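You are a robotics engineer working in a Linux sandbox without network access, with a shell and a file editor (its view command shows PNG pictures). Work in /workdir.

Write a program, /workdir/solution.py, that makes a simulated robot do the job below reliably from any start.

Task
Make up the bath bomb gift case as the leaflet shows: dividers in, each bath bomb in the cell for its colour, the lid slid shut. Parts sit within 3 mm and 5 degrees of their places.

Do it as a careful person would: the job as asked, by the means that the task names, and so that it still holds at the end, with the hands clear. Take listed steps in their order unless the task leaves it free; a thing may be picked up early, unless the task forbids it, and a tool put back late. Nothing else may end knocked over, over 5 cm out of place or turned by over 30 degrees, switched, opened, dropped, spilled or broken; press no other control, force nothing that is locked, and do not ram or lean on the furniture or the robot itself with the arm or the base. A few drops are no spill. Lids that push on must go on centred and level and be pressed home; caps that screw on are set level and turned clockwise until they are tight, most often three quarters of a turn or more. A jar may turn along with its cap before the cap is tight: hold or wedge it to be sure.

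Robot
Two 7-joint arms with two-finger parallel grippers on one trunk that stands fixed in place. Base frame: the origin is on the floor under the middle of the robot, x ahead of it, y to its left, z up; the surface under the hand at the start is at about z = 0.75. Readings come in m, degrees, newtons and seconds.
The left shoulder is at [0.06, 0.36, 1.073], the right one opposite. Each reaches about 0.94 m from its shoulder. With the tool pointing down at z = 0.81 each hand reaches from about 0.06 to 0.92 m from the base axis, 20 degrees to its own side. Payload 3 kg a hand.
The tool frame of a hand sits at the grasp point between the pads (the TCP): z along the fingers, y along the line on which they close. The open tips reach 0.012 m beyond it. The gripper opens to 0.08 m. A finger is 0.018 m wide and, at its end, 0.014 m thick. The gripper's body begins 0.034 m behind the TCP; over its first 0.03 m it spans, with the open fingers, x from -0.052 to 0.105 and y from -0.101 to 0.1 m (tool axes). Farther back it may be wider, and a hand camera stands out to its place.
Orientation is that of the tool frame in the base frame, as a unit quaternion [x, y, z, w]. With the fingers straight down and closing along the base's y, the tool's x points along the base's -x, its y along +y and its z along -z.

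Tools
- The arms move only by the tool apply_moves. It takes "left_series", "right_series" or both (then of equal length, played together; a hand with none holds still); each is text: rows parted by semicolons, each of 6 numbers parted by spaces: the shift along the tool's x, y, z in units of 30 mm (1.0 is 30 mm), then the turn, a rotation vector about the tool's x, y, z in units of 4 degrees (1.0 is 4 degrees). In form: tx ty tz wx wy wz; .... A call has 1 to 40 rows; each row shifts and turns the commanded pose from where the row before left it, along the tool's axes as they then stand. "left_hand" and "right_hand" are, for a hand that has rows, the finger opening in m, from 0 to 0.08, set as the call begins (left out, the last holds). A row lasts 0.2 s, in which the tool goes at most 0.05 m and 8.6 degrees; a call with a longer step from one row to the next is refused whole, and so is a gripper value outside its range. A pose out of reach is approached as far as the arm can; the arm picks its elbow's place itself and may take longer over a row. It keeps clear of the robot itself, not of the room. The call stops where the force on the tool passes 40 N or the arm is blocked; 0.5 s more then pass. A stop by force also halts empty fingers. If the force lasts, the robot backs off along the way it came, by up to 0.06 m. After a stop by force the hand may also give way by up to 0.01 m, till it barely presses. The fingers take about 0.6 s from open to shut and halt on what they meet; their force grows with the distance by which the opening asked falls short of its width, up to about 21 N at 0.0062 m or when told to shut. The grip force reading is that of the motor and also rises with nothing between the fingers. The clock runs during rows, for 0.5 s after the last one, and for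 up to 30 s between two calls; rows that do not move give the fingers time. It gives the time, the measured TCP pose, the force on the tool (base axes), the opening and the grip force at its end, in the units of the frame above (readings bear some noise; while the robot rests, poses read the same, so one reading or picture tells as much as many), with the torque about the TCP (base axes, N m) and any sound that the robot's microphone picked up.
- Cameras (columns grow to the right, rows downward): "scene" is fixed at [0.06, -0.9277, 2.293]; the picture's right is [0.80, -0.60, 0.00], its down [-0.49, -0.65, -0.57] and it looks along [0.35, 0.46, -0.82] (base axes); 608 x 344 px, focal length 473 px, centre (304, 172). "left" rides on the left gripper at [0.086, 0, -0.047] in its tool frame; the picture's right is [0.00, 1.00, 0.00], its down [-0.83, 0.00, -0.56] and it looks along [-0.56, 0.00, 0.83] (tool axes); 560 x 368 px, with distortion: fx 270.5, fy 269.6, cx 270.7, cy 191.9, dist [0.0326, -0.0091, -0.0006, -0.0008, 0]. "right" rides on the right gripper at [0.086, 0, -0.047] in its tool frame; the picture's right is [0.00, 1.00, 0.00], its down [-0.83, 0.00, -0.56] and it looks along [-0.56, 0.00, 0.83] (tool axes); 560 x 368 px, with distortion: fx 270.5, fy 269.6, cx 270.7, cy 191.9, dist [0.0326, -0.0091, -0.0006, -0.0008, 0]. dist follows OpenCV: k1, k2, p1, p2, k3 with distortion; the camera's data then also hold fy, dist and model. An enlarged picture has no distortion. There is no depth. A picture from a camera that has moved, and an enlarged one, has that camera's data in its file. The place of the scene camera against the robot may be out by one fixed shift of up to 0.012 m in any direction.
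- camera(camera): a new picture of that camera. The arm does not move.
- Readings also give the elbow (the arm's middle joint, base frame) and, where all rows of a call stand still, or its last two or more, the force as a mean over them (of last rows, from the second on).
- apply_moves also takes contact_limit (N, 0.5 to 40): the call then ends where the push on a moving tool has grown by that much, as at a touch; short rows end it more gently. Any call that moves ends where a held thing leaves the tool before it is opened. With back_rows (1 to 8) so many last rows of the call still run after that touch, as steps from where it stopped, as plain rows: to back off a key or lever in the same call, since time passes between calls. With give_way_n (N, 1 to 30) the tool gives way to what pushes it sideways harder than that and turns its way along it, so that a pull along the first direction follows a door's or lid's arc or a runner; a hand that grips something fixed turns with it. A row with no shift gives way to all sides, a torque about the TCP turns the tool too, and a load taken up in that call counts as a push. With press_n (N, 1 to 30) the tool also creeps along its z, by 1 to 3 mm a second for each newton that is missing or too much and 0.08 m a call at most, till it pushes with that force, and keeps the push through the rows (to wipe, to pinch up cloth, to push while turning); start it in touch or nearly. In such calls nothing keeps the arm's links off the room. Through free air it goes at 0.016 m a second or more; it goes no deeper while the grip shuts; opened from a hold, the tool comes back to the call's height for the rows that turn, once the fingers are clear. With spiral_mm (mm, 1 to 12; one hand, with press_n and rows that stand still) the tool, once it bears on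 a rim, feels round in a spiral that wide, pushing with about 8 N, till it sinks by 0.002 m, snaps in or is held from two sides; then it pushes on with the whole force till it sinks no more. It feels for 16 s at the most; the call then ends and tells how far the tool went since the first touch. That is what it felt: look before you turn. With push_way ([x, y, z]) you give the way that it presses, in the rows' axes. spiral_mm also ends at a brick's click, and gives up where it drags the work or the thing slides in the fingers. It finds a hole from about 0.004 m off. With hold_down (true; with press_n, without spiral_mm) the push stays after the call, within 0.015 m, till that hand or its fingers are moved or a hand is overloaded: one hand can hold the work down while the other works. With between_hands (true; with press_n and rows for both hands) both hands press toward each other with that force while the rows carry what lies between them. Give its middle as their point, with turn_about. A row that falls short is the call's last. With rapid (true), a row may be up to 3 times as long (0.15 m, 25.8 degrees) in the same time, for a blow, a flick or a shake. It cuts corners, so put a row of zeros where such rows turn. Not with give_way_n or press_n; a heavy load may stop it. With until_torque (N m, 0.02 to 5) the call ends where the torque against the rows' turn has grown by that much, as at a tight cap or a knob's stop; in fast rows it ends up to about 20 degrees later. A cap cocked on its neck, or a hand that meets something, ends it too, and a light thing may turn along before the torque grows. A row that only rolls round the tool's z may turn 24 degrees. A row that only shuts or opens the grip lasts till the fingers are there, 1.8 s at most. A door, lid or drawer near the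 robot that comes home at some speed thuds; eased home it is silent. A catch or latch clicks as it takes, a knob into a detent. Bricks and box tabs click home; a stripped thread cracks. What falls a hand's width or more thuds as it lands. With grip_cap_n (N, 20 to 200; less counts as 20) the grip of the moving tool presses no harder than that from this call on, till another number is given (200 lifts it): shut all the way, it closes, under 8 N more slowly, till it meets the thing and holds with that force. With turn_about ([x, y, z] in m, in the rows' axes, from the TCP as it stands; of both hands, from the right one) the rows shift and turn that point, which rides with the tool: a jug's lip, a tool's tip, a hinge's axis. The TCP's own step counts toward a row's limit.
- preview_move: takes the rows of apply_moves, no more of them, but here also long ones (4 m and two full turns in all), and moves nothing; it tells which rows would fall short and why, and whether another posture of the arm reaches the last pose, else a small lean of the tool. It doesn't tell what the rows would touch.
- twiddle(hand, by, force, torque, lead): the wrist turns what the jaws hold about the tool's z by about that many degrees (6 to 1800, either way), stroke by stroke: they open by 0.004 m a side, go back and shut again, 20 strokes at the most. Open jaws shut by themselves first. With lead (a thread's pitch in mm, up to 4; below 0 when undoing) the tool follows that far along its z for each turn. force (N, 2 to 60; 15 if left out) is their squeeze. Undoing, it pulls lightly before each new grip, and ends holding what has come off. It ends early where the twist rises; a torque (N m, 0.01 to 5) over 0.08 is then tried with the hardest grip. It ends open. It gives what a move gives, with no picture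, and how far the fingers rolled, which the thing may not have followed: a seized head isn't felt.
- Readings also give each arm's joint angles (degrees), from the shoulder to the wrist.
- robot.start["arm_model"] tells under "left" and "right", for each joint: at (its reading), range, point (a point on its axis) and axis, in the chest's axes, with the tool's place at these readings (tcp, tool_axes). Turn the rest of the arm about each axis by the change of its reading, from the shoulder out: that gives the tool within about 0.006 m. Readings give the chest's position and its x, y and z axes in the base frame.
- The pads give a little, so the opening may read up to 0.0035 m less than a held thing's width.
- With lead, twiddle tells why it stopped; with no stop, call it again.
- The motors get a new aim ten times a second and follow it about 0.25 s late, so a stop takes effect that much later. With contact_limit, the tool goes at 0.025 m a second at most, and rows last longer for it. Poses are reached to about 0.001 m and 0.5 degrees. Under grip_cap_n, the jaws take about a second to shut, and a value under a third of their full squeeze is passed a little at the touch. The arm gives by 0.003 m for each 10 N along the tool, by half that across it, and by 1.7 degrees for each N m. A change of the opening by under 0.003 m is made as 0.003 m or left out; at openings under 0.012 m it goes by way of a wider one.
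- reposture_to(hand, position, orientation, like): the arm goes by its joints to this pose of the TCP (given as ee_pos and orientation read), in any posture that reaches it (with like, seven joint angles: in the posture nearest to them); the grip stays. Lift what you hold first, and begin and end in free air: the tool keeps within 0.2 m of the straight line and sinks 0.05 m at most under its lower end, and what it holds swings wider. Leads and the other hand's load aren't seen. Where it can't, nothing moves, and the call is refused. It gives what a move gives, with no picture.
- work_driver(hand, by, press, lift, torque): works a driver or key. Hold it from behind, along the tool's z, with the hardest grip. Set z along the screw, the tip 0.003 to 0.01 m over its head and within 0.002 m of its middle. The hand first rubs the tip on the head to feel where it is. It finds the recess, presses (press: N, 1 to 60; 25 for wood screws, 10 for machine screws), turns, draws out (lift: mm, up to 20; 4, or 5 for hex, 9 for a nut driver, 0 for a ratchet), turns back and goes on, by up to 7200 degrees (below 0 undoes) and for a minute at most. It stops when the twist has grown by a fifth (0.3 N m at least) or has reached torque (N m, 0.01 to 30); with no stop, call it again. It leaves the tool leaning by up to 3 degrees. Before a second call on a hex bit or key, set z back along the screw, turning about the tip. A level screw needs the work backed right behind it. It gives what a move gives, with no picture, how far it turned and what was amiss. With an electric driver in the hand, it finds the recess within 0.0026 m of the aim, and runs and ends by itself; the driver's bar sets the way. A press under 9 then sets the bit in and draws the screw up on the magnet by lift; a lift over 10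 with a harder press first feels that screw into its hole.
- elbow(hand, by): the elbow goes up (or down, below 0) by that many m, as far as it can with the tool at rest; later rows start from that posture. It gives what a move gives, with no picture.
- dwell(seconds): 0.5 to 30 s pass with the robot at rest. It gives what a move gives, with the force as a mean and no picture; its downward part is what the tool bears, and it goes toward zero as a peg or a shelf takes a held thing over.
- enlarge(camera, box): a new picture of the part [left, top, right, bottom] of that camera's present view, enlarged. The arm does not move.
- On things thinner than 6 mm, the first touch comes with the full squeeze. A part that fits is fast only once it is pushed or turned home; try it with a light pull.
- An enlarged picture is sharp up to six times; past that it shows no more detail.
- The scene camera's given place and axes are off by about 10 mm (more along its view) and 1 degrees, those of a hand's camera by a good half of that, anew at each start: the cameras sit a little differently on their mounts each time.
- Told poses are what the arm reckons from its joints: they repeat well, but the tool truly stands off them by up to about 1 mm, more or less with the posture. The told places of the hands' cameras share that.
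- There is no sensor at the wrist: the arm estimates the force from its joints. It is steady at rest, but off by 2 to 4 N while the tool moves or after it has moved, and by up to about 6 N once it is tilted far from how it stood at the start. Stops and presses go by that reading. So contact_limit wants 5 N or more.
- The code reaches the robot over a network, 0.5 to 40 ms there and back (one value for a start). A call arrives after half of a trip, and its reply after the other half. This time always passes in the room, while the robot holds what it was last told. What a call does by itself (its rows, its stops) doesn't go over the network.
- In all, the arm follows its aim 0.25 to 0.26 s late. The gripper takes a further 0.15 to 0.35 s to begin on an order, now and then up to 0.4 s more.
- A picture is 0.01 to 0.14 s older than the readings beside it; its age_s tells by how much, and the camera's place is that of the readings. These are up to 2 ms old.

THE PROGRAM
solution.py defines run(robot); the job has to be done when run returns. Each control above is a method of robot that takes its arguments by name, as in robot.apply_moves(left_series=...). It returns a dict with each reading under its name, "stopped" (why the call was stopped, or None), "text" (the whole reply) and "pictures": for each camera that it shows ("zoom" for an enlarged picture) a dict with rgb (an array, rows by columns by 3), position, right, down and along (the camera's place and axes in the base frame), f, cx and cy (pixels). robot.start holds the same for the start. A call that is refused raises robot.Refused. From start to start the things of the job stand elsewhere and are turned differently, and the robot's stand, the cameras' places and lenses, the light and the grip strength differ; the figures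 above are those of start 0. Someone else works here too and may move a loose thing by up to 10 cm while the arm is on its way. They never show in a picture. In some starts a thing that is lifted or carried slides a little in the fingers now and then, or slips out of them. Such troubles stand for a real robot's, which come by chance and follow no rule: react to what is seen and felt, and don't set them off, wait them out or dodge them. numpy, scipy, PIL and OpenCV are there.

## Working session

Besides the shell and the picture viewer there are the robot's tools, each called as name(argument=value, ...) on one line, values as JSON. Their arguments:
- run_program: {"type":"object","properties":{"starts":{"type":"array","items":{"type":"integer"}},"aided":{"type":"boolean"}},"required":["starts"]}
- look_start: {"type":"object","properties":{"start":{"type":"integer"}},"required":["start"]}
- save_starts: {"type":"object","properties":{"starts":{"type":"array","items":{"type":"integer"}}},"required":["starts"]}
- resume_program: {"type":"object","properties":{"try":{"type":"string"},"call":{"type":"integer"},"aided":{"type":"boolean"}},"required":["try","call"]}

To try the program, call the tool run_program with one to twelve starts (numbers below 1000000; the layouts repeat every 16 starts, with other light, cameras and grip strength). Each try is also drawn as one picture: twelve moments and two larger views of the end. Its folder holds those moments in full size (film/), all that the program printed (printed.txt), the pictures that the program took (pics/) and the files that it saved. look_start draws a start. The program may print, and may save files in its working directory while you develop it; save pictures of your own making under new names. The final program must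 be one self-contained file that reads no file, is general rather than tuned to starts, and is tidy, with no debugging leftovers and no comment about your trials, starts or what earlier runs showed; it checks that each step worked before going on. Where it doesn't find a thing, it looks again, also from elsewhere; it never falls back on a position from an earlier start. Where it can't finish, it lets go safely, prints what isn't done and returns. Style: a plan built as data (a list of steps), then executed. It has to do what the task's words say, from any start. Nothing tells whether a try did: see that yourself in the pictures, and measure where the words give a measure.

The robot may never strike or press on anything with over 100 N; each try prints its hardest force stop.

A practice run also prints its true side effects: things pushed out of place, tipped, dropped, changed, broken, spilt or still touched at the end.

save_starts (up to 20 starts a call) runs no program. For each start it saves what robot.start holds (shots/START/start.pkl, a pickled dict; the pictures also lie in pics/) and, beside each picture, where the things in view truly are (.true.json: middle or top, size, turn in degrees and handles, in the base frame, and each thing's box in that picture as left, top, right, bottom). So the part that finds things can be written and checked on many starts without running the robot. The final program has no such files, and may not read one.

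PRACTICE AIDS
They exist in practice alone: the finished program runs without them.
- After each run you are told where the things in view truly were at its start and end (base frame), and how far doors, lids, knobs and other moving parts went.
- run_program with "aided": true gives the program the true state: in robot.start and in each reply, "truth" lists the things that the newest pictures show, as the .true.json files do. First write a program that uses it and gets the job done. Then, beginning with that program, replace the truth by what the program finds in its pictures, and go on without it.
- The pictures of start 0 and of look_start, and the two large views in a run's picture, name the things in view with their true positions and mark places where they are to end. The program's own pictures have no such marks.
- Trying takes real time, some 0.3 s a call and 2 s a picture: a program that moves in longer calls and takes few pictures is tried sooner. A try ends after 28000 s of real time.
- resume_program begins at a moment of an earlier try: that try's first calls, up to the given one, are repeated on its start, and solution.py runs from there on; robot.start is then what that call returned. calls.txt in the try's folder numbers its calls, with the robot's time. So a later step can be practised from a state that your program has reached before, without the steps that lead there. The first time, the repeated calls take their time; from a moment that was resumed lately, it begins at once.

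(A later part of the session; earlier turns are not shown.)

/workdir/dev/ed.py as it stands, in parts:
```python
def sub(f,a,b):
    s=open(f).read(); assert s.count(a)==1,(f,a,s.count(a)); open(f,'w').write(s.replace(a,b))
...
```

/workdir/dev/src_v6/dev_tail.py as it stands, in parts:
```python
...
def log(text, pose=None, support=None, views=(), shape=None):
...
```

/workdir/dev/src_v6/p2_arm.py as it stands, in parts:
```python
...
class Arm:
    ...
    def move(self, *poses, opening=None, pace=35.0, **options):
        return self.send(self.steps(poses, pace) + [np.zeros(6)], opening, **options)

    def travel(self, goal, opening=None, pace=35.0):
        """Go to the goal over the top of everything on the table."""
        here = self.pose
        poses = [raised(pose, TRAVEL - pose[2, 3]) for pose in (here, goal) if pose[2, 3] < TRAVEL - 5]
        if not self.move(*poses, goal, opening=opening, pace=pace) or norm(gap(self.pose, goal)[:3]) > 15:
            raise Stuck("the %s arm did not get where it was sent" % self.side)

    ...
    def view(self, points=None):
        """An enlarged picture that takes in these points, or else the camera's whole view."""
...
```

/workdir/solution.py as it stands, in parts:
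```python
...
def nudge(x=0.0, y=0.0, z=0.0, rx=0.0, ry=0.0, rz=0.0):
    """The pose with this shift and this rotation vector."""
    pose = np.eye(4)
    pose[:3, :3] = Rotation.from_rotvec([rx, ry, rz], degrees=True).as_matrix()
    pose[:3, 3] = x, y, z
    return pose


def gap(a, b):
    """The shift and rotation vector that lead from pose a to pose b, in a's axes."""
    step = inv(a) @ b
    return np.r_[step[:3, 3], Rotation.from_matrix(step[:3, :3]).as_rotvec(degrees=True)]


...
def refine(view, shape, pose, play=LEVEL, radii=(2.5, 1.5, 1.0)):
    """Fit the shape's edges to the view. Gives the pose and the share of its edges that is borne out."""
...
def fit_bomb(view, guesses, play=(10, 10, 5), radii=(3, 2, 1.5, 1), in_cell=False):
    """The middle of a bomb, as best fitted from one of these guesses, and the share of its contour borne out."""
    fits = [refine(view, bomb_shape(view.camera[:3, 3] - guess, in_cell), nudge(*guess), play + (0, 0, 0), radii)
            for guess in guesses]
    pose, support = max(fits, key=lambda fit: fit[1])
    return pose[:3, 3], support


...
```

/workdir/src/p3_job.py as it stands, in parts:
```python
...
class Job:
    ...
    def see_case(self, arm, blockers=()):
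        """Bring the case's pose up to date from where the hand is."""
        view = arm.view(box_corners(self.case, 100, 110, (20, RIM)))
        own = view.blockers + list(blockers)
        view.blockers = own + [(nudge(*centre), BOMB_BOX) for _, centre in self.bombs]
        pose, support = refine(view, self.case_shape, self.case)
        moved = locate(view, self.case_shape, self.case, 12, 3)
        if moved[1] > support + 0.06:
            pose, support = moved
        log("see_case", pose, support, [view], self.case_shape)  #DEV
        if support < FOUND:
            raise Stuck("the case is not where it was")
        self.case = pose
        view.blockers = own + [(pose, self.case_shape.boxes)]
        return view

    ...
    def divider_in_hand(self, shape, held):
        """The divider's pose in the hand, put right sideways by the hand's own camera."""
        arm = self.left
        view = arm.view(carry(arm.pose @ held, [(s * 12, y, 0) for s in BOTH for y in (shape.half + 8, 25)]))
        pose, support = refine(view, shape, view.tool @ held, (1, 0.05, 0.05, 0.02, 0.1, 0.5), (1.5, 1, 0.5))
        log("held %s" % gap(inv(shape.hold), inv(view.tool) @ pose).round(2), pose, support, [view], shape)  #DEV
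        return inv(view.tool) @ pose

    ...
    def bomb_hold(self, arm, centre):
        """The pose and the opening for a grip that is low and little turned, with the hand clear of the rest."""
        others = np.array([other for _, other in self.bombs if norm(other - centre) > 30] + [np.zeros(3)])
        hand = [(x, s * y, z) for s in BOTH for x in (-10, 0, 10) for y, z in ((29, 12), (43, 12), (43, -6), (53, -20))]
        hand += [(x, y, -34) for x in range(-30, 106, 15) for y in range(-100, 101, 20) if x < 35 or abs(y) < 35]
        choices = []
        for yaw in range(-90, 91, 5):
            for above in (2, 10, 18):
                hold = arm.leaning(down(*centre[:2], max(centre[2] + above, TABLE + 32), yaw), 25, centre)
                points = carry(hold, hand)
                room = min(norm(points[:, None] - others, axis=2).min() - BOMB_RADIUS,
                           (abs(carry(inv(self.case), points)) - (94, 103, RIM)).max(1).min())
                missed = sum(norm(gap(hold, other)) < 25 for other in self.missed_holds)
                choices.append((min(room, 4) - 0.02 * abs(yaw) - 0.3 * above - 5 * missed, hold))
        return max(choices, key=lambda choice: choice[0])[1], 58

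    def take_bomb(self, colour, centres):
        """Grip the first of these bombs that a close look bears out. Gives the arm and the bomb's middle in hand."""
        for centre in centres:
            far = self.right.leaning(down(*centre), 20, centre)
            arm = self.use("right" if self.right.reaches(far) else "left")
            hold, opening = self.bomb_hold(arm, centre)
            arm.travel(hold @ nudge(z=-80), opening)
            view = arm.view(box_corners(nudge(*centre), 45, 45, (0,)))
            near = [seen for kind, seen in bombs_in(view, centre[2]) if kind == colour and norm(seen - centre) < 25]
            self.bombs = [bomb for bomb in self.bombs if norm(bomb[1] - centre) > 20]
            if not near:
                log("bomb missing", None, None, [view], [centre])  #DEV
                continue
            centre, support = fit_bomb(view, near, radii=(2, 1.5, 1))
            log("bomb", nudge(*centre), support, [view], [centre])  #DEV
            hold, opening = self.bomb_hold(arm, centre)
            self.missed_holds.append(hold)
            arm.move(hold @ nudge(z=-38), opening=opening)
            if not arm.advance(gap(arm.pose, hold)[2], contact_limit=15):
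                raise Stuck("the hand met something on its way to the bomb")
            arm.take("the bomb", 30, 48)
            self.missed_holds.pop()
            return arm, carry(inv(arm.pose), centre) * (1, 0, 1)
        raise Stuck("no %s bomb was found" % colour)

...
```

```bash
cd /workdir; python3 - <<'E'
exec(open('/workdir/dev/ed.py').read())
sub(p3,'''        pose, support = refine(view, shape, view.tool @ held, (1, 0.05, 0.05, 0.02, 0.1, 0.5), (1.5, 1, 0.5))
        log("held %s" % gap(inv(shape.hold), inv(view.tool) @ pose).round(2), pose, support, [view], shape)  #DEV
''','''        pose = refine(view, shape, view.tool @ held, (1, 0.05, 0.05, 0.02, 0.1, 0.5), (1.5, 1, 0.5))[0]
        log("held %s" % gap(inv(shape.hold), inv(view.tool) @ pose).round(2), pose, None, [view], shape)  #DEV
''')
sub(p3,'''        pose, support = refine(view, self.case_shape, self.case)
        log("comes free", pose, support, [view], self.case_shape)  #DEV
        if support > 0.7:
''','''        log("comes free", *refine(view, self.case_shape, self.case), [view], self.case_shape)  #DEV
        if refine(view, self.case_shape, self.case)[1] > 0.7:
''')
sub(p3,'''            centre, support = fit_bomb(view, near, radii=(2, 1.5, 1))
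            log("bomb", nudge(*centre), support, [view], [centre])  #DEV
            hold, opening = self.bomb_hold(arm, centre)
            self.missed_holds.append(hold)
            arm.move(hold @ nudge(z=-38), opening=opening)
''','''            centre = fit_bomb(view, near, radii=(2, 1.5, 1))[0]
            log("bomb", nudge(*centre), None, [view], [centre])  #DEV
            hold = self.bomb_hold(arm, centre)
            self.missed_holds.append(hold)
            arm.move(hold @ nudge(z=-38))
''')
sub(p3,'''            hold, opening = self.bomb_hold(arm, centre)
            arm.travel(hold @ nudge(z=-80), opening)
''','''            arm.travel(self.bomb_hold(arm, centre) @ nudge(z=-80), opening=58)
''')
sub(p3,'''choice[0])[1], 58''','''choice[0])[1]''')
sub(p3,'''"""The pose and the opening for a grip that''','''"""The pose for a grip that''')
s=open(p2).read().rstrip('\n')+'\n'; open(p2,'w').write(s)
E
head -3 src/p3_job.py | cat -A | head -3; tail -c 100 src/p2_arm.py | cat -A | tail -3
dev/build.sh final; grep -n -B4 -A1 -e '--- the job' solution.py
python3 - <<'E'
import cv2,glob,numpy as np
ims=[]
runs={int(r.split('start')[1])%16:r for r in sorted(glob.glob('/workdir/runs/04[23]_start*'))}
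for k in sorted(runs):
    im=cv2.imread(runs[k]+'/o001.jpg'); ims.append(im[:130]); 
print(len(ims),ims[0].shape)
cv2.imwrite('/workdir/v/a.png',cv2.resize(np.vstack([np.hstack(ims[i:i+2]) for i in range(0,16,2)]),None,fx=1.7,fy=1.7,interpolation=cv2.INTER_CUBIC))
E
```

```text
$
$
# ---------------------------------------------------------------- the job$
:$
        if norm(gap(self.pose, self.rest_pose)[:3]) > 10:$
            self.travel(self.rest_pose)$
1239 solution.py
591-        if norm(gap(self.pose, self.rest_pose)[:3]) > 10:
592-            self.travel(self.rest_pose)
593-
594-
595:# ---------------------------------------------------------------- the job
596-
16 (130, 560, 3)
```

View /workdir/v/a.png

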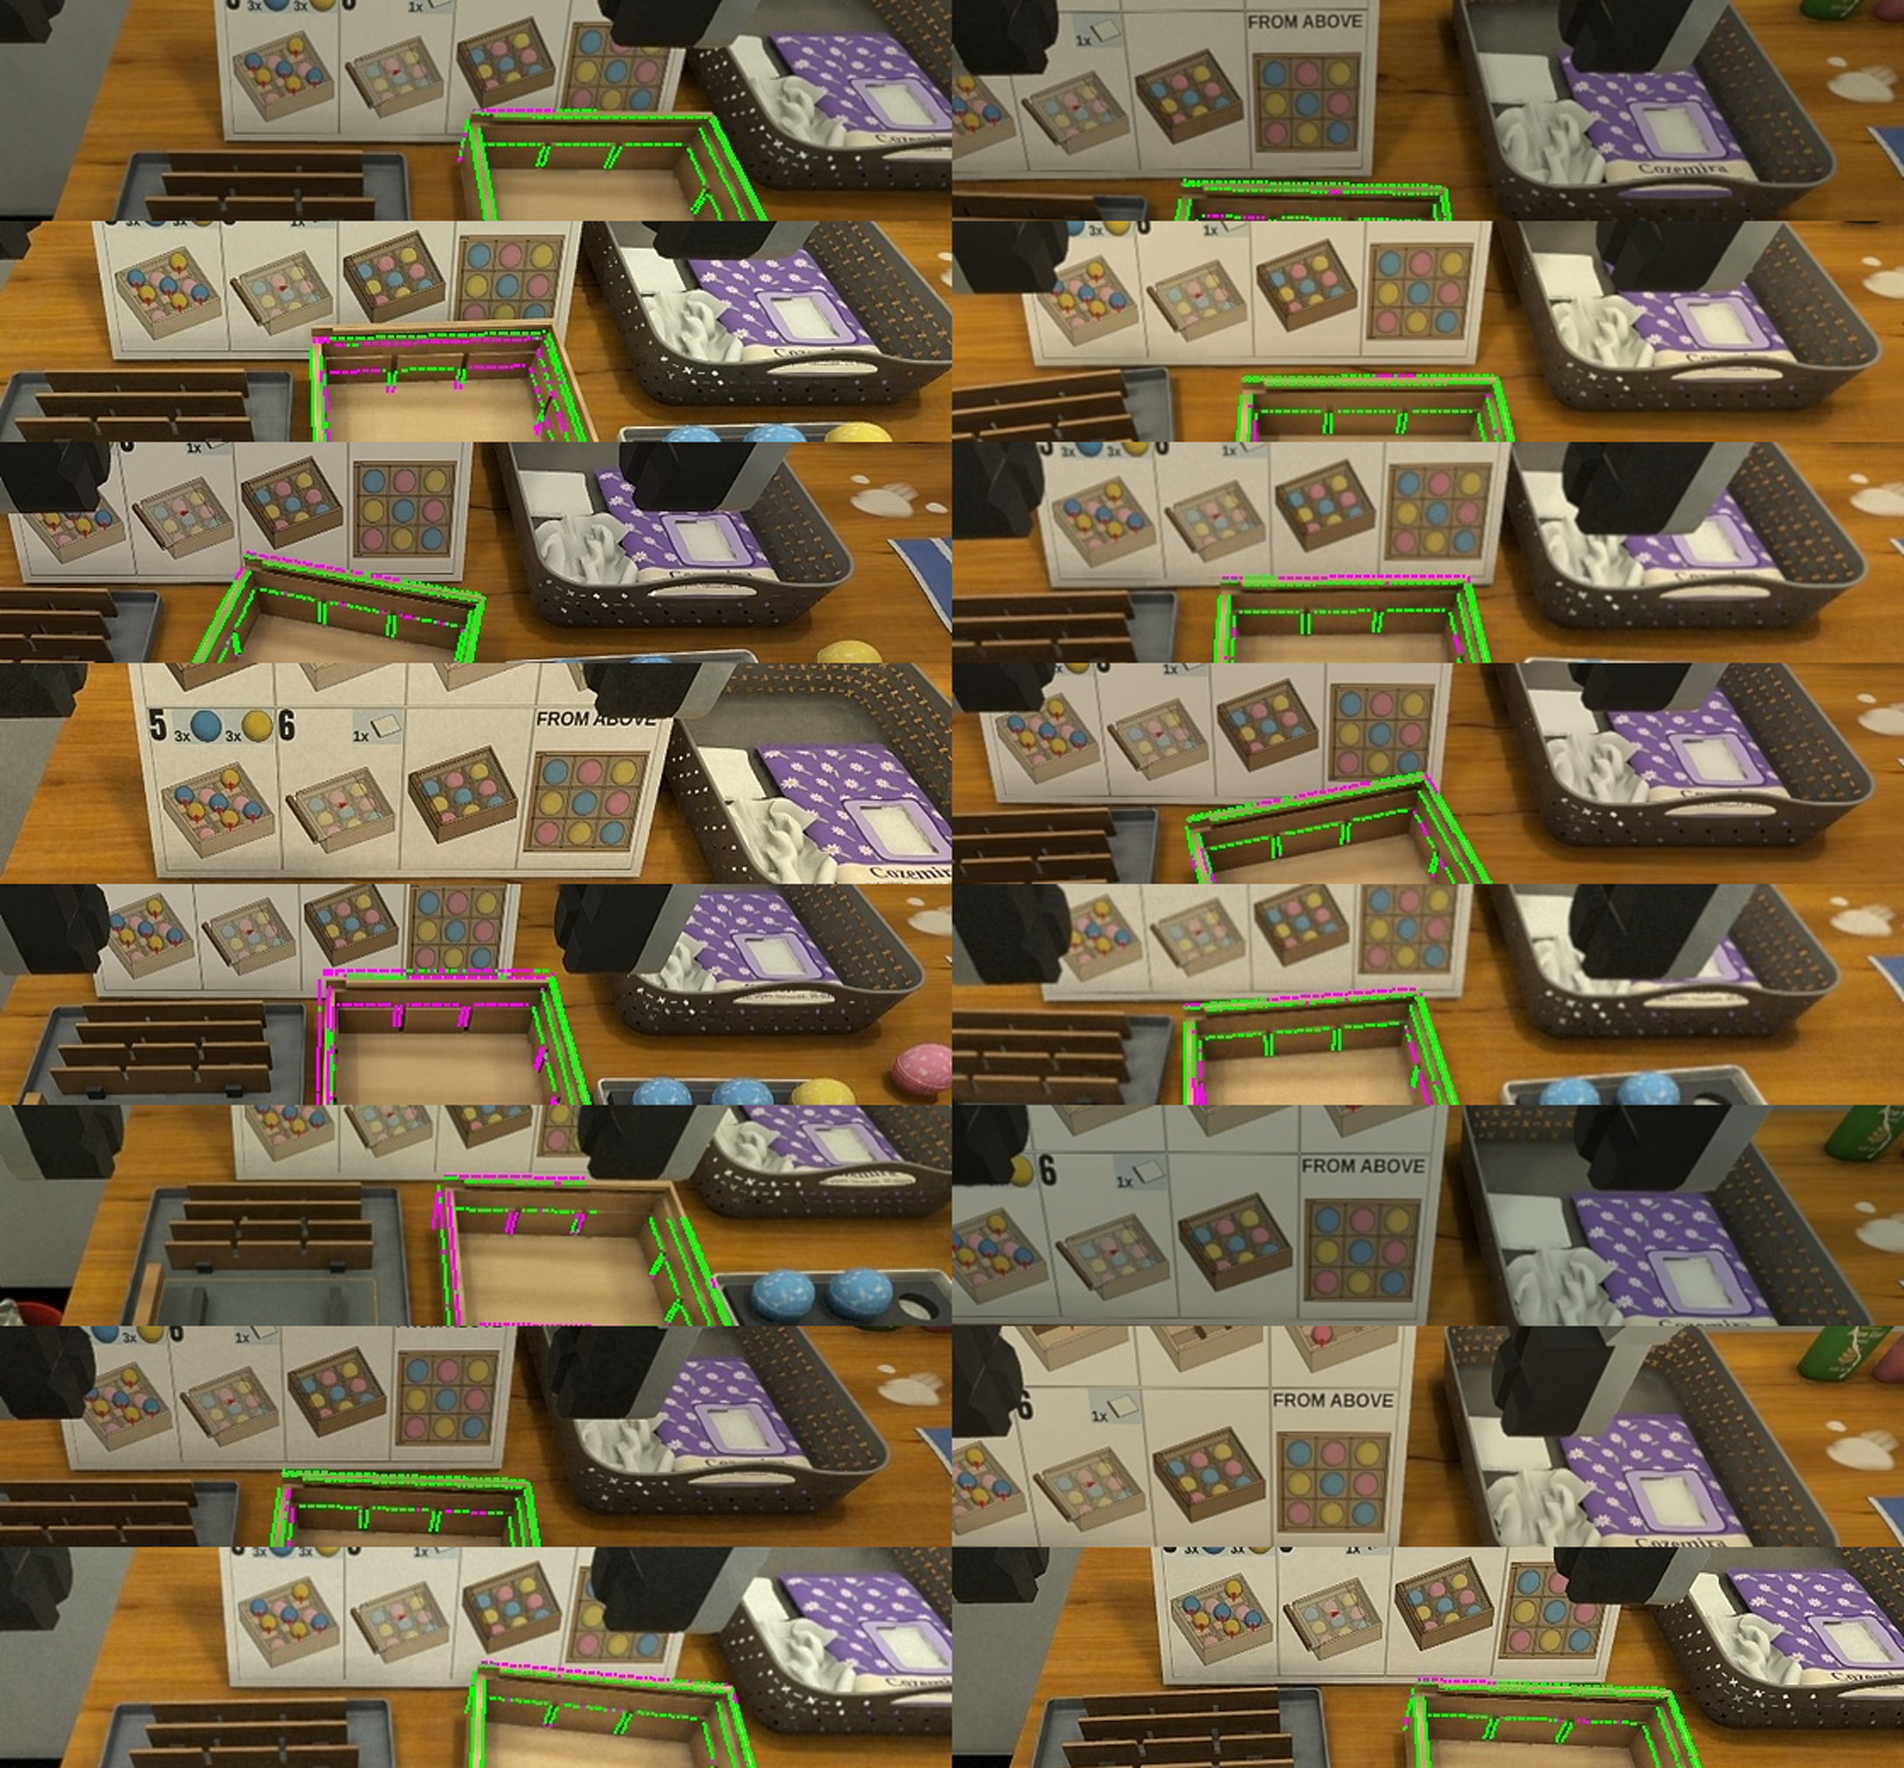

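run_program(starts=[200,201,202,203,204,205,206,207,208,209,210,211])

```text
start 200: the program ran to its end; ended at 533 s after 409 calls; force stops 0; side effects: none; picture: runs/044_start200/film.png
truly, at the start (base frame, m): wooden gift case middle [0.781, 0.014, 0.781], turned -90.0 degrees; long divider middle [0.817, 0.261, 0.77], turned -89.0 degrees; short divider middle [0.873, 0.262, 0.77], turned -89.0 degrees; long divider middle [0.789, 0.261, 0.77], turned -89.0 degrees; short divider middle [0.845, 0.261, 0.77], turned -89.0 degrees; pink bath bomb middle [0.619, -0.164, 0.78], turned -91.0 degrees; pink bath bomb middle [0.618, -0.23, 0.78], turned -91.0 degrees; yellow bath bomb middle [0.618, -0.296, 0.78], turned -91.0 degrees; blue bath bomb middle [0.685, -0.164, 0.78], turned -91.0 degrees; yellow bath bomb middle [0.68, -0.418, 0.772], turned -125.0 degrees; pink bath bomb middle [0.798, -0.415, 0.772], turned 44.0 degrees; blue bath bomb middle [0.751, -0.165, 0.78], turned -91.0 degrees; blue bath bomb middle [0.75, -0.231, 0.78], turned -91.0 degrees; yellow bath bomb middle [0.75, -0.297, 0.78], turned -91.0 degrees; sliding lid middle [0.673, 0.261, 0.782], turned -89.0 degrees; grey kit tray middle [0.733, 0.26, 0.761], turned -89.0 degrees
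truly, at the end (base frame, m): wooden gift case middle [0.696, 0.015, 0.781], turned -90.0 degrees; long divider middle [0.668, 0.015, 0.771], turned -90.0 degrees; short divider middle [0.696, 0.046, 0.771], turned 1.0 degrees; long divider middle [0.724, 0.015, 0.771], turned -90.0 degrees; short divider middle [0.696, -0.016, 0.771], turned 1.0 degrees; pink bath bomb middle [0.753, 0.015, 0.777], turned -60.0 degrees; pink bath bomb middle [0.638, 0.077, 0.777], turned -120.0 degrees; yellow bath bomb middle [0.639, 0.014, 0.777], turned -89.0 degrees; blue bath bomb middle [0.697, 0.015, 0.777], turned -90.0 degrees; yellow bath bomb middle [0.752, -0.048, 0.777], turned -124.0 degrees; pink bath bomb middle [0.696, -0.047, 0.777], turned 45.0 degrees; blue bath bomb middle [0.752, 0.078, 0.777], turned -120.0 degrees; blue bath bomb middle [0.64, -0.048, 0.777], turned -60.0 degrees; yellow bath bomb middle [0.695, 0.077, 0.777], turned -90.0 degrees; sliding lid middle [0.695, 0.016, 0.813], turned -90.0 degrees; grey kit tray middle [0.699, 0.259, 0.761], turned -89.0 degrees

start 201: the program ran to its end; ended at 521 s after 381 calls; force stops 0; side effects: none; picture: runs/044_start201/film.png
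truly, at the start (base frame, m): wooden gift case middle [0.761, 0.091, 0.781], turned -84.0 degrees; long divider middle [0.815, 0.35, 0.77], turned -92.0 degrees; short divider middle [0.871, 0.348, 0.77], turned -92.0 degrees; long divider middle [0.787, 0.351, 0.77], turned -92.0 degrees; short divider middle [0.843, 0.349, 0.77], turned -92.0 degrees; pink bath bomb middle [0.625, -0.13, 0.78], turned -85.0 degrees; pink bath bomb middle [0.631, -0.195, 0.78], turned -85.0 degrees; yellow bath bomb middle [0.637, -0.261, 0.78], turned -85.0 degrees; blue bath bomb middle [0.691, -0.124, 0.78], turned -85.0 degrees; yellow bath bomb middle [0.697, -0.189, 0.78], turned -85.0 degrees; pink bath bomb middle [0.703, -0.255, 0.78], turned -85.0 degrees; blue bath bomb middle [0.757, -0.118, 0.78], turned -85.0 degrees; blue bath bomb middle [0.763, -0.184, 0.78], turned -85.0 degrees; yellow bath bomb middle [0.708, -0.367, 0.772], turned 83.0 degrees; sliding lid middle [0.671, 0.358, 0.782], turned -92.0 degrees; grey kit tray middle [0.731, 0.353, 0.761], turned -92.0 degrees
truly, at the end (base frame, m): wooden gift case middle [0.64, 0.091, 0.781], turned -90.0 degrees; long divider middle [0.613, 0.091, 0.771], turned -90.0 degrees; short divider middle [0.641, 0.123, 0.771], turned 0.0 degrees; long divider middle [0.669, 0.092, 0.771], turned -90.0 degrees; short divider middle [0.641, 0.06, 0.771], turned 0.0 degrees; pink bath bomb middle [0.698, 0.092, 0.777], turned -60.0 degrees; pink bath bomb middle [0.584, 0.154, 0.777], turned -59.0 degrees; yellow bath bomb middle [0.584, 0.091, 0.777], turned -84.0 degrees; blue bath bomb middle [0.641, 0.092, 0.777], turned -60.0 degrees; yellow bath bomb middle [0.642, 0.153, 0.777], turned -84.0 degrees; pink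 bath bomb middle [0.641, 0.029, 0.777], turned -60.0 degrees; blue bath bomb middle [0.697, 0.155, 0.777], turned -64.0 degrees; blue bath bomb middle [0.585, 0.029, 0.777], turned -85.0 degrees; yellow bath bomb middle [0.698, 0.029, 0.777], turned 82.0 degrees; sliding lid middle [0.641, 0.093, 0.813], turned -90.0 degrees; grey kit tray middle [0.697, 0.354, 0.761], turned -92.0 degrees

start 202: the program ran to its end; ended at 571 s after 441 calls; force stops 0; side effects: none; picture: runs/044_start202/film.png
truly, at the start (base frame, m): wooden gift case middle [0.802, -0.096, 0.781], turned -92.0 degrees; long divider middle [0.869, 0.165, 0.77], turned -90.0 degrees; short divider middle [0.925, 0.165, 0.77], turned -90.0 degrees; long divider middle [0.841, 0.165, 0.77], turned -90.0 degrees; short divider middle [0.897, 0.165, 0.77], turned -90.0 degrees; pink bath bomb middle [0.648, -0.281, 0.78], turned -89.0 degrees; pink bath bomb middle [0.649, -0.347, 0.78], turned -89.0 degrees; yellow bath bomb middle [0.651, -0.413, 0.78], turned -89.0 degrees; blue bath bomb middle [0.714, -0.28, 0.78], turned -89.0 degrees; yellow bath bomb middle [0.715, -0.346, 0.78], turned -89.0 degrees; pink bath bomb middle [0.725, -0.493, 0.772], turned -154.0 degrees; blue bath bomb middle [0.78, -0.278, 0.78], turned -89.0 degrees; blue bath bomb middle [0.781, -0.344, 0.78], turned -89.0 degrees; yellow bath bomb middle [0.849, -0.512, 0.772], turned 169.0 degrees; sliding lid middle [0.725, 0.168, 0.782], turned -90.0 degrees; white kit tray middle [0.715, -0.346, 0.759], turned -89.0 degrees
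truly, at the end (base frame, m): wooden gift case middle [0.689, -0.095, 0.781], turned -90.0 degrees; long divider middle [0.66, -0.095, 0.771], turned -90.0 degrees; short divider middle [0.689, -0.064, 0.771], turned 0.0 degrees; long divider middle [0.718, -0.095, 0.771], turned -90.0 degrees; short divider middle [0.689, -0.126, 0.771], turned 0.0 degrees; pink bath bomb middle [0.745, -0.095, 0.777], turned -138.0 degrees; pink bath bomb middle [0.632, -0.032, 0.777], turned -59.0 degrees; yellow bath bomb middle [0.632, -0.095, 0.777], turned -88.0 degrees; blue bath bomb middle [0.689, -0.095, 0.777], turned -149.0 degrees; yellow bath bomb middle [0.69, -0.032, 0.777], turned -88.0 degrees; pink bath bomb middle [0.688, -0.157, 0.777], turned -154.0 degrees; blue bath bomb middle [0.745, -0.032, 0.777], turned -58.0 degrees; blue bath bomb middle [0.634, -0.157, 0.777], turned -89.0 degrees; yellow bath bomb middle [0.746, -0.157, 0.777], turned 168.0 degrees; sliding lid middle [0.689, -0.094, 0.813], turned -90.0 degrees; white kit tray middle [0.715, -0.346, 0.759], turned -88.0 degrees

start 203: the program ran to its end; ended at 493 s after 371 calls; force stops 0; side effects: none; picture: runs/044_start203/film.png
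truly, at the start (base frame, m): wooden gift case middle [0.596, 0.107, 0.781], turned -84.0 degrees; long divider middle [0.669, 0.365, 0.77], turned -90.0 degrees; short divider middle [0.725, 0.365, 0.77], turned -90.0 degrees; long divider middle [0.641, 0.365, 0.77], turned -90.0 degrees; short divider middle [0.697, 0.365, 0.77], turned -90.0 degrees; pink bath bomb middle [0.479, -0.084, 0.78], turned -90.0 degrees; pink bath bomb middle [0.479, -0.15, 0.78], turned -90.0 degrees; yellow bath bomb middle [0.479, -0.216, 0.78], turned -90.0 degrees; blue bath bomb middle [0.545, -0.084, 0.78], turned -90.0 degrees; yellow bath bomb middle [0.545, -0.15, 0.78], turned -90.0 degrees; pink bath bomb middle [0.545, -0.216, 0.78], turned -90.0 degrees; blue bath bomb middle [0.611, -0.084, 0.78], turned -90.0 degrees; blue bath bomb middle [0.611, -0.15, 0.78], turned -90.0 degrees; yellow bath bomb middle [0.639, -0.302, 0.772], turned 48.0 degrees; sliding lid middle [0.525, 0.367, 0.782], turned -90.0 degrees; white kit tray middle [0.545, -0.15, 0.759], turned -90.0 degrees
truly, at the end (base frame, m): wooden gift case middle [0.596, 0.107, 0.781], turned -84.0 degrees; long divider middle [0.568, 0.105, 0.771], turned -84.0 degrees; short divider middle [0.592, 0.139, 0.771], turned 6.0 degrees; long divider middle [0.624, 0.11, 0.771], turned -84.0 degrees; short divider middle [0.599, 0.077, 0.771], turned 6.0 degrees; pink bath bomb middle [0.652, 0.113, 0.777], turned -113.0 degrees; pink bath bomb middle [0.533, 0.163, 0.777], turned -114.0 degrees; yellow bath bomb middle [0.54, 0.101, 0.777], turned -83.0 degrees; blue bath bomb middle [0.646, 0.176, 0.777], turned -129.0 degrees; yellow bath bomb middle [0.589, 0.17, 0.777], turned -83.0 degrees;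 pink bath bomb middle [0.603, 0.046, 0.777], turned -53.0 degrees; blue bath bomb middle [0.596, 0.107, 0.777], turned -144.0 degrees; blue bath bomb middle [0.547, 0.039, 0.777], turned -84.0 degrees; yellow bath bomb middle [0.658, 0.052, 0.777], turned 54.0 degrees; sliding lid middle [0.596, 0.109, 0.813], turned -84.0 degrees; grey kit tray middle [0.551, 0.365, 0.761], turned -90.0 degrees

start 204: the program ran to its end; ended at 599 s after 458 calls; force stops 0; side effects: none; picture: runs/044_start204/film.png
truly, at the start (base frame, m): wooden gift case middle [0.707, 0.049, 0.781], turned -93.0 degrees; long divider middle [0.769, 0.315, 0.77], turned -90.0 degrees; short divider middle [0.825, 0.315, 0.77], turned -90.0 degrees; long divider middle [0.741, 0.315, 0.77], turned -90.0 degrees; short divider middle [0.797, 0.315, 0.77], turned -90.0 degrees; pink bath bomb middle [0.587, -0.125, 0.78], turned -90.0 degrees; pink bath bomb middle [0.587, -0.191, 0.78], turned -90.0 degrees; yellow bath bomb middle [0.587, -0.257, 0.78], turned -90.0 degrees; blue bath bomb middle [0.653, -0.125, 0.78], turned -90.0 degrees; yellow bath bomb middle [0.718, -0.37, 0.772], turned 145.0 degrees; pink bath bomb middle [0.619, -0.344, 0.772], turned 100.0 degrees; blue bath bomb middle [0.719, -0.125, 0.78], turned -90.0 degrees; blue bath bomb middle [0.719, -0.191, 0.78], turned -90.0 degrees; yellow bath bomb middle [0.719, -0.257, 0.78], turned -90.0 degrees; sliding lid middle [0.625, 0.317, 0.782], turned -90.0 degrees; white kit tray middle [0.653, -0.191, 0.759], turned -90.0 degrees
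truly, at the end (base frame, m): wooden gift case middle [0.67, 0.053, 0.781], turned -91.0 degrees; long divider middle [0.642, 0.053, 0.771], turned -90.0 degrees; short divider middle [0.671, 0.084, 0.771], turned -1.0 degrees; long divider middle [0.699, 0.052, 0.771], turned -91.0 degrees; short divider middle [0.67, 0.022, 0.771], turned -1.0 degrees; pink bath bomb middle [0.728, 0.052, 0.777], turned -124.0 degrees; pink bath bomb middle [0.615, 0.116, 0.777], turned -121.0 degrees; yellow bath bomb middle [0.614, 0.054, 0.777], turned -91.0 degrees; blue bath bomb middle [0.671, 0.053, 0.777], turned -91.0 degrees; yellow bath bomb middle [0.727, -0.01, 0.777], turned 144.0 degrees; pink bath bomb middle [0.669, -0.009, 0.777], turned 99.0 degrees; blue bath bomb middle [0.728, 0.115, 0.777], turned -156.0 degrees; blue bath bomb middle [0.613, -0.008, 0.777], turned -61.0 degrees; yellow bath bomb middle [0.671, 0.116, 0.777], turned -91.0 degrees; sliding lid middle [0.67, 0.054, 0.813], turned -91.0 degrees; grey kit tray middle [0.654, 0.314, 0.761], turned -90.0 degrees
fit the left short divider: the divider missed its slots

start 205: the program ran to its end; ended at 503 s after 383 calls; force stops 0; side effects: none; picture: runs/044_start205/film.png
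truly, at the start (base frame, m): wooden gift case middle [0.59, 0.109, 0.781], turned -89.0 degrees; long divider middle [0.665, 0.368, 0.77], turned -89.0 degrees; short divider middle [0.721, 0.369, 0.77], turned -89.0 degrees; long divider middle [0.637, 0.367, 0.77], turned -89.0 degrees; short divider middle [0.693, 0.368, 0.77], turned -89.0 degrees; pink bath bomb middle [0.478, -0.07, 0.78], turned -88.0 degrees; pink bath bomb middle [0.48, -0.136, 0.78], turned -88.0 degrees; yellow bath bomb middle [0.482, -0.202, 0.78], turned -88.0 degrees; blue bath bomb middle [0.544, -0.068, 0.78], turned -88.0 degrees; yellow bath bomb middle [0.511, -0.302, 0.772], turned -73.0 degrees; pink bath bomb middle [0.548, -0.2, 0.78], turned -88.0 degrees; blue bath bomb middle [0.61, -0.066, 0.78], turned -88.0 degrees; blue bath bomb middle [0.612, -0.132, 0.78], turned -88.0 degrees; yellow bath bomb middle [0.608, -0.318, 0.772], turned -43.0 degrees; sliding lid middle [0.521, 0.367, 0.782], turned -89.0 degrees; white kit tray middle [0.546, -0.134, 0.759], turned -88.0 degrees
truly, at the end (base frame, m): wooden gift case middle [0.589, 0.109, 0.781], turned -89.0 degrees; long divider middle [0.561, 0.108, 0.771], turned -89.0 degrees; short divider middle [0.589, 0.14, 0.771], turned 1.0 degrees; long divider middle [0.618, 0.109, 0.771], turned -89.0 degrees; short divider middle [0.59, 0.078, 0.771], turned 1.0 degrees; pink bath bomb middle [0.647, 0.11, 0.777], turned -117.0 degrees; pink bath bomb middle [0.532, 0.171, 0.777], turned -57.0 degrees; yellow bath bomb middle [0.589, 0.172, 0.777], turned -87.0 degrees; blue bath bomb middle [0.645, 0.172, 0.777], turned -88.0 degrees; yellow bath bomb middle [0.533, 0.109, 0.777], turned -72.0 degrees; pink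 bath bomb middle [0.59, 0.046, 0.777], turned -87.0 degrees; blue bath bomb middle [0.59, 0.109, 0.777], turned -62.0 degrees; blue bath bomb middle [0.534, 0.045, 0.777], turned -87.0 degrees; yellow bath bomb middle [0.648, 0.047, 0.777], turned -42.0 degrees; sliding lid middle [0.589, 0.11, 0.813], turned -89.0 degrees; grey kit tray middle [0.547, 0.366, 0.761], turned -88.0 degrees

start 206: the program ran to its end; ended at 56 s after 42 calls; force stops 0; side effects: none; picture: runs/044_start206/film.png
truly, at the start (base frame, m): wooden gift case middle [0.732, -0.101, 0.781], turned -98.0 degrees; long divider middle [0.766, 0.183, 0.77], turned -88.0 degrees; short divider middle [0.822, 0.184, 0.77], turned -88.0 degrees; long divider middle [0.738, 0.182, 0.77], turned -88.0 degrees; short divider middle [0.794, 0.183, 0.77], turned -88.0 degrees; pink bath bomb middle [0.565, -0.306, 0.78], turned -92.0 degrees; pink bath bomb middle [0.562, -0.372, 0.78], turned -92.0 degrees; yellow bath bomb middle [0.56, -0.438, 0.78], turned -92.0 degrees; blue bath bomb middle [0.631, -0.309, 0.78], turned -92.0 degrees; yellow bath bomb middle [0.667, -0.571, 0.772], turned -166.0 degrees; pink bath bomb middle [0.626, -0.44, 0.78], turned -92.0 degrees; blue bath bomb middle [0.697, -0.311, 0.78], turned -92.0 degrees; blue bath bomb middle [0.694, -0.377, 0.78], turned -92.0 degrees; yellow bath bomb middle [0.692, -0.443, 0.78], turned -92.0 degrees; sliding lid middle [0.622, 0.181, 0.782], turned -88.0 degrees; grey kit tray middle [0.682, 0.18, 0.761], turned -88.0 degrees
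truly, at the end (base frame, m): wooden gift case middle [0.732, -0.101, 0.781], turned -98.0 degrees; long divider middle [0.766, 0.183, 0.77], turned -88.0 degrees; short divider middle [0.822, 0.184, 0.77], turned -88.0 degrees; long divider middle [0.738, 0.182, 0.77], turned -88.0 degrees; short divider middle [0.794, 0.183, 0.77], turned -88.0 degrees; pink bath bomb middle [0.565, -0.306, 0.78], turned -92.0 degrees; pink bath bomb middle [0.562, -0.372, 0.78], turned -92.0 degrees; yellow bath bomb middle [0.56, -0.438, 0.78], turned -92.0 degrees; blue bath bomb middle [0.631, -0.309, 0.78], turned -92.0 degrees; yellow bath bomb middle [0.667, -0.571, 0.772], turned -166.0 degrees; pink bath bomb middle [0.626, -0.44, 0.78], turned -92.0 degrees; blue bath bomb middle [0.697, -0.311, 0.78], turned -92.0 degrees; blue bath bomb middle [0.694, -0.377, 0.78], turned -92.0 degrees; yellow bath bomb middle [0.692, -0.443, 0.78], turned -92.0 degrees; sliding lid middle [0.622, 0.181, 0.782], turned -88.0 degrees; white kit tray middle [0.628, -0.374, 0.759], turned -92.0 degrees
find the case: the case was not found
find the case: the case was not found
find the case: the case was not found
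find the case: the case was not found
find the case: the case was not found
Not done: find the case; calibrate the left camera; bring the case within reach; calibrate the right camera; find the tray; fit the far long divider; fit the near long divider; fit the right short divider; fit the left short divider; put a pink bomb in cell (1, 0); put a pink bomb in cell (-1, 1); put a pink bomb in cell (0, -1); put a blue bomb in cell (0, 0); put a blue bomb in cell (1, 1); put a blue bomb in cell (-1, -1); put a yellow bomb in cell (0, 1); put a yellow bomb in cell (-1, 0); put a yellow bomb in cell (1, -1); check all the cells; slide the lid shut; push the tray back

start 207: the program ran to its end; ended at 497 s after 371 calls; force stops 0; side effects: none; picture: runs/044_start207/film.png
truly, at the start (base frame, m): wooden gift case middle [0.71, -0.096, 0.781], turned -93.0 degrees; long divider middle [0.768, 0.198, 0.77], turned -87.0 degrees; short divider middle [0.824, 0.201, 0.77], turned -87.0 degrees; long divider middle [0.74, 0.196, 0.77], turned -87.0 degrees; short divider middle [0.796, 0.199, 0.77], turned -87.0 degrees; pink bath bomb middle [0.562, -0.279, 0.78], turned -86.0 degrees; pink bath bomb middle [0.567, -0.345, 0.78], turned -86.0 degrees; yellow bath bomb middle [0.572, -0.41, 0.78], turned -86.0 degrees; blue bath bomb middle [0.628, -0.274, 0.78], turned -86.0 degrees; yellow bath bomb middle [0.619, -0.503, 0.772], turned 127.0 degrees; pink bath bomb middle [0.638, -0.405, 0.78], turned -86.0 degrees; blue bath bomb middle [0.694, -0.269, 0.78], turned -86.0 degrees; blue bath bomb middle [0.699, -0.334, 0.78], turned -86.0 degrees; yellow bath bomb middle [0.749, -0.509, 0.772], turned -70.0 degrees; sliding lid middle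 [0.624, 0.191, 0.782], turned -87.0 degrees; white kit tray middle [0.633, -0.34, 0.759], turned -86.0 degrees
truly, at the end (base frame, m): wooden gift case middle [0.689, -0.097, 0.781], turned -90.0 degrees; long divider middle [0.661, -0.097, 0.771], turned -90.0 degrees; short divider middle [0.689, -0.065, 0.771], turned 0.0 degrees; long divider middle [0.717, -0.097, 0.771], turned -90.0 degrees; short divider middle [0.689, -0.128, 0.771], turned 0.0 degrees; pink bath bomb middle [0.746, -0.096, 0.777], turned -61.0 degrees; pink bath bomb middle [0.632, -0.034, 0.777], turned -50.0 degrees; yellow bath bomb middle [0.688, -0.034, 0.777], turned -86.0 degrees; blue bath bomb middle [0.745, -0.034, 0.777], turned -85.0 degrees; yellow bath bomb middle [0.633, -0.097, 0.777], turned 126.0 degrees; pink bath bomb middle [0.689, -0.16, 0.777], turned -60.0 degrees; blue bath bomb middle [0.689, -0.097, 0.777], turned -65.0 degrees; blue bath bomb middle [0.632, -0.159, 0.777], turned -86.0 degrees; yellow bath bomb middle [0.746, -0.159, 0.777], turned -70.0 degrees; sliding lid middle [0.689, -0.095, 0.813], turned -90.0 degrees; white kit tray middle [0.633, -0.338, 0.759], turned -85.0 degrees

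start 208: the program ran to its end; ended at 506 s after 387 calls; force stops 0; side effects: none; picture: runs/044_start208/film.png
truly, at the start (base frame, m): wooden gift case middle [0.753, -0.115, 0.781], turned -90.0 degrees; long divider middle [0.769, 0.165, 0.77], turned -90.0 degrees; short divider middle [0.825, 0.165, 0.77], turned -90.0 degrees; long divider middle [0.741, 0.165, 0.77], turned -90.0 degrees; short divider middle [0.797, 0.165, 0.77], turned -90.0 degrees; pink bath bomb middle [0.585, -0.283, 0.78], turned -90.0 degrees; pink bath bomb middle [0.584, -0.349, 0.78], turned -90.0 degrees; yellow bath bomb middle [0.584, -0.415, 0.78], turned -90.0 degrees; blue bath bomb middle [0.651, -0.283, 0.78], turned -90.0 degrees; yellow bath bomb middle [0.65, -0.349, 0.78], turned -90.0 degrees; pink bath bomb middle [0.65, -0.415, 0.78], turned -90.0 degrees; blue bath bomb middle [0.717, -0.283, 0.78], turned -90.0 degrees; blue bath bomb middle [0.716, -0.415, 0.78], turned 153.0 degrees; yellow bath bomb middle [0.689, -0.52, 0.772], turned 134.0 degrees; sliding lid middle [0.625, 0.168, 0.782], turned -90.0 degrees; white kit tray middle [0.65, -0.349, 0.759], turned -90.0 degrees
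truly, at the end (base frame, m): wooden gift case middle [0.676, -0.114, 0.781], turned -90.0 degrees; long divider middle [0.648, -0.114, 0.771], turned -90.0 degrees; short divider middle [0.676, -0.082, 0.771], turned 0.0 degrees; long divider middle [0.705, -0.114, 0.771], turned -90.0 degrees; short divider middle [0.676, -0.145, 0.771], turned 0.0 degrees; pink bath bomb middle [0.733, -0.114, 0.777], turned -125.0 degrees; pink bath bomb middle [0.62, -0.052, 0.777], turned -60.0 degrees; yellow bath bomb middle [0.619, -0.115, 0.777], turned -90.0 degrees; blue bath bomb middle [0.677, -0.115, 0.777], turned -60.0 degrees; yellow bath bomb middle [0.676, -0.052, 0.777], turned -90.0 degrees; pink bath bomb middle [0.677, -0.177, 0.777], turned -55.0 degrees; blue bath bomb middle [0.733, -0.051, 0.777], turned -90.0 degrees; blue bath bomb middle [0.62, -0.177, 0.777], turned 154.0 degrees; yellow bath bomb middle [0.734, -0.176, 0.777], turned 134.0 degrees; sliding lid middle [0.676, -0.112, 0.813], turned -90.0 degrees; white kit tray middle [0.65, -0.347, 0.759], turned -90.0 degrees

start 209: the program ran to its end; ended at 541 s after 400 calls; force stops 0; side effects: none; picture: runs/044_start209/film.png
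truly, at the start (base frame, m): wooden gift case middle [0.662, 0.092, 0.781], turned -92.0 degrees; long divider middle [0.716, 0.358, 0.77], turned -93.0 degrees; short divider middle [0.771, 0.355, 0.77], turned -93.0 degrees; long divider middle [0.688, 0.359, 0.77], turned -93.0 degrees; short divider middle [0.743, 0.357, 0.77], turned -93.0 degrees; pink bath bomb middle [0.513, -0.076, 0.78], turned -92.0 degrees; pink bath bomb middle [0.511, -0.142, 0.78], turned -92.0 degrees; yellow bath bomb middle [0.508, -0.208, 0.78], turned -92.0 degrees; blue bath bomb middle [0.579, -0.078, 0.78], turned -92.0 degrees; yellow bath bomb middle [0.576, -0.144, 0.78], turned -92.0 degrees; pink bath bomb middle [0.567, -0.289, 0.772], turned -28.0 degrees; blue bath bomb middle [0.645, -0.081, 0.78], turned -92.0 degrees; blue bath bomb middle [0.642, -0.147, 0.78], turned -92.0 degrees; yellow bath bomb middle [0.64, -0.213, 0.78], turned -92.0 degrees; sliding lid middle [0.572, 0.367, 0.782], turned -93.0 degrees; white kit tray middle [0.576, -0.144, 0.759], turned -92.0 degrees
truly, at the end (base frame, m): wooden gift case middle [0.638, 0.091, 0.781], turned -90.0 degrees; long divider middle [0.609, 0.092, 0.771], turned -90.0 degrees; short divider middle [0.638, 0.123, 0.771], turned 0.0 degrees; long divider middle [0.666, 0.091, 0.771], turned -90.0 degrees; short divider middle [0.638, 0.061, 0.771], turned 0.0 degrees; pink bath bomb middle [0.694, 0.091, 0.777], turned -118.0 degrees; pink bath bomb middle [0.582, 0.155, 0.777], turned -123.0 degrees; yellow bath bomb middle [0.694, 0.029, 0.777], turned -93.0 degrees; blue bath bomb middle [0.695, 0.154, 0.777], turned -143.0 degrees; yellow bath bomb middle [0.639, 0.153, 0.777], turned -92.0 degrees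; pink bath bomb middle [0.638, 0.029, 0.777], turned -29.0 degrees; blue bath bomb middle [0.638, 0.092, 0.777], turned -118.0 degrees; blue bath bomb middle [0.58, 0.029, 0.777], turned -118.0 degrees; yellow bath bomb middle [0.582, 0.092, 0.777], turned -93.0 degrees; sliding lid middle [0.637, 0.093, 0.813], turned -90.0 degrees; grey kit tray middle [0.597, 0.362, 0.761], turned -93.0 degrees
slide the lid shut: the load slid in the fingers

start 210: the program ran to its end; ended at 617 s after 471 calls; force stops 0; side effects: none; picture: runs/044_start210/film.png
truly, at the start (base frame, m): wooden gift case middle [0.76, 0.016, 0.781], turned -88.0 degrees; long divider middle [0.769, 0.265, 0.77], turned -90.0 degrees; short divider middle [0.825, 0.265, 0.77], turned -90.0 degrees; long divider middle [0.741, 0.265, 0.77], turned -90.0 degrees; short divider middle [0.797, 0.265, 0.77], turned -90.0 degrees; pink bath bomb middle [0.603, -0.179, 0.78], turned -89.0 degrees; pink bath bomb middle [0.605, -0.245, 0.78], turned -89.0 degrees; yellow bath bomb middle [0.606, -0.31, 0.78], turned -89.0 degrees; blue bath bomb middle [0.669, -0.177, 0.78], turned -89.0 degrees; yellow bath bomb middle [0.616, -0.412, 0.772], turned 32.0 degrees; pink bath bomb middle [0.734, -0.409, 0.772], turned -75.0 degrees; blue bath bomb middle [0.735, -0.175, 0.78], turned -89.0 degrees; blue bath bomb middle [0.737, -0.241, 0.78], turned -89.0 degrees; yellow bath bomb middle [0.738, -0.307, 0.78], turned -89.0 degrees; sliding lid middle [0.625, 0.267, 0.782], turned -90.0 degrees; white kit tray middle [0.671, -0.243, 0.759], turned -89.0 degrees
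truly, at the end (base frame, m): wooden gift case middle [0.691, 0.016, 0.781], turned -90.0 degrees; long divider middle [0.663, 0.016, 0.771], turned -90.0 degrees; short divider middle [0.691, 0.047, 0.771], turned 0.0 degrees; long divider middle [0.719, 0.015, 0.771], turned -90.0 degrees; short divider middle [0.69, -0.016, 0.771], turned 0.0 degrees; pink bath bomb middle [0.748, 0.015, 0.777], turned -119.0 degrees; pink bath bomb middle [0.636, 0.079, 0.777], turned -59.0 degrees; yellow bath bomb middle [0.635, 0.016, 0.777], turned -89.0 degrees; blue bath bomb middle [0.691, 0.016, 0.777], turned -89.0 degrees; yellow bath bomb middle [0.748, -0.047, 0.777], turned 31.0 degrees; pink bath bomb middle [0.691, -0.046, 0.777], turned -76.0 degrees; blue bath bomb middle [0.748, 0.078, 0.777], turned -144.0 degrees; blue bath bomb middle [0.634, -0.047, 0.777], turned -63.0 degrees; yellow bath bomb middle [0.692, 0.078, 0.777], turned -89.0 degrees; sliding lid middle [0.69, 0.017, 0.813], turned -90.0 degrees; grey kit tray middle [0.651, 0.265, 0.761], turned -90.0 degrees
fit the right short divider: the load slid in the fingers

start 211: the program ran to its end; ended at 497 s after 365 calls; force stops 0; side effects: none; picture: runs/044_start211/film.png
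truly, at the start (base frame, m): wooden gift case middle [0.7, 0.05, 0.781], turned -90.0 degrees; long divider middle [0.763, 0.339, 0.77], turned -81.0 degrees; short divider middle [0.818, 0.348, 0.77], turned -81.0 degrees; long divider middle [0.735, 0.334, 0.77], turned -81.0 degrees; short divider middle [0.791, 0.343, 0.77], turned -81.0 degrees; pink bath bomb middle [0.562, -0.115, 0.78], turned -95.0 degrees; pink bath bomb middle [0.556, -0.181, 0.78], turned -95.0 degrees; yellow bath bomb middle [0.549, -0.247, 0.78], turned -95.0 degrees; blue bath bomb middle [0.627, -0.121, 0.78], turned -95.0 degrees; yellow bath bomb middle [0.621, -0.187, 0.78], turned -95.0 degrees; pink bath bomb middle [0.618, -0.338, 0.772], turned -9.0 degrees; blue bath bomb middle [0.693, -0.127, 0.78], turned -95.0 degrees; blue bath bomb middle [0.687, -0.193, 0.78], turned -95.0 degrees; yellow bath bomb middle [0.681, -0.259, 0.78], turned -95.0 degrees; sliding lid middle [0.621, 0.318, 0.782], turned -81.0 degrees; white kit tray middle [0.621, -0.187, 0.759], turned -95.0 degrees
truly, at the end (base frame, m): wooden gift case middle [0.673, 0.05, 0.781], turned -89.0 degrees; long divider middle [0.645, 0.05, 0.771], turned -89.0 degrees; short divider middle [0.673, 0.082, 0.771], turned 1.0 degrees; long divider middle [0.702, 0.05, 0.771], turned -89.0 degrees; short divider middle [0.673, 0.019, 0.771], turned 1.0 degrees; pink bath bomb middle [0.73, 0.051, 0.777], turned -120.0 degrees; pink bath bomb middle [0.616, 0.112, 0.777], turned -125.0 degrees; yellow bath bomb middle [0.731, -0.012, 0.777], turned -95.0 degrees; blue bath bomb middle [0.729, 0.113, 0.777], turned -120.0 degrees; yellow bath bomb middle [0.674, 0.113, 0.777], turned -95.0 degrees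; pink bath bomb middle [0.674, -0.012, 0.777], turned -8.0 degrees; blue bath bomb middle [0.674, 0.05, 0.777], turned -120.0 degrees; blue bath bomb middle [0.617, -0.013, 0.777], turned -121.0 degrees; yellow bath bomb middle [0.617, 0.049, 0.777], turned -96.0 degrees; sliding lid middle [0.673, 0.052, 0.813], turned -89.0 degrees; grey kit tray middle [0.646, 0.324, 0.761], turned -80.0 degrees
```

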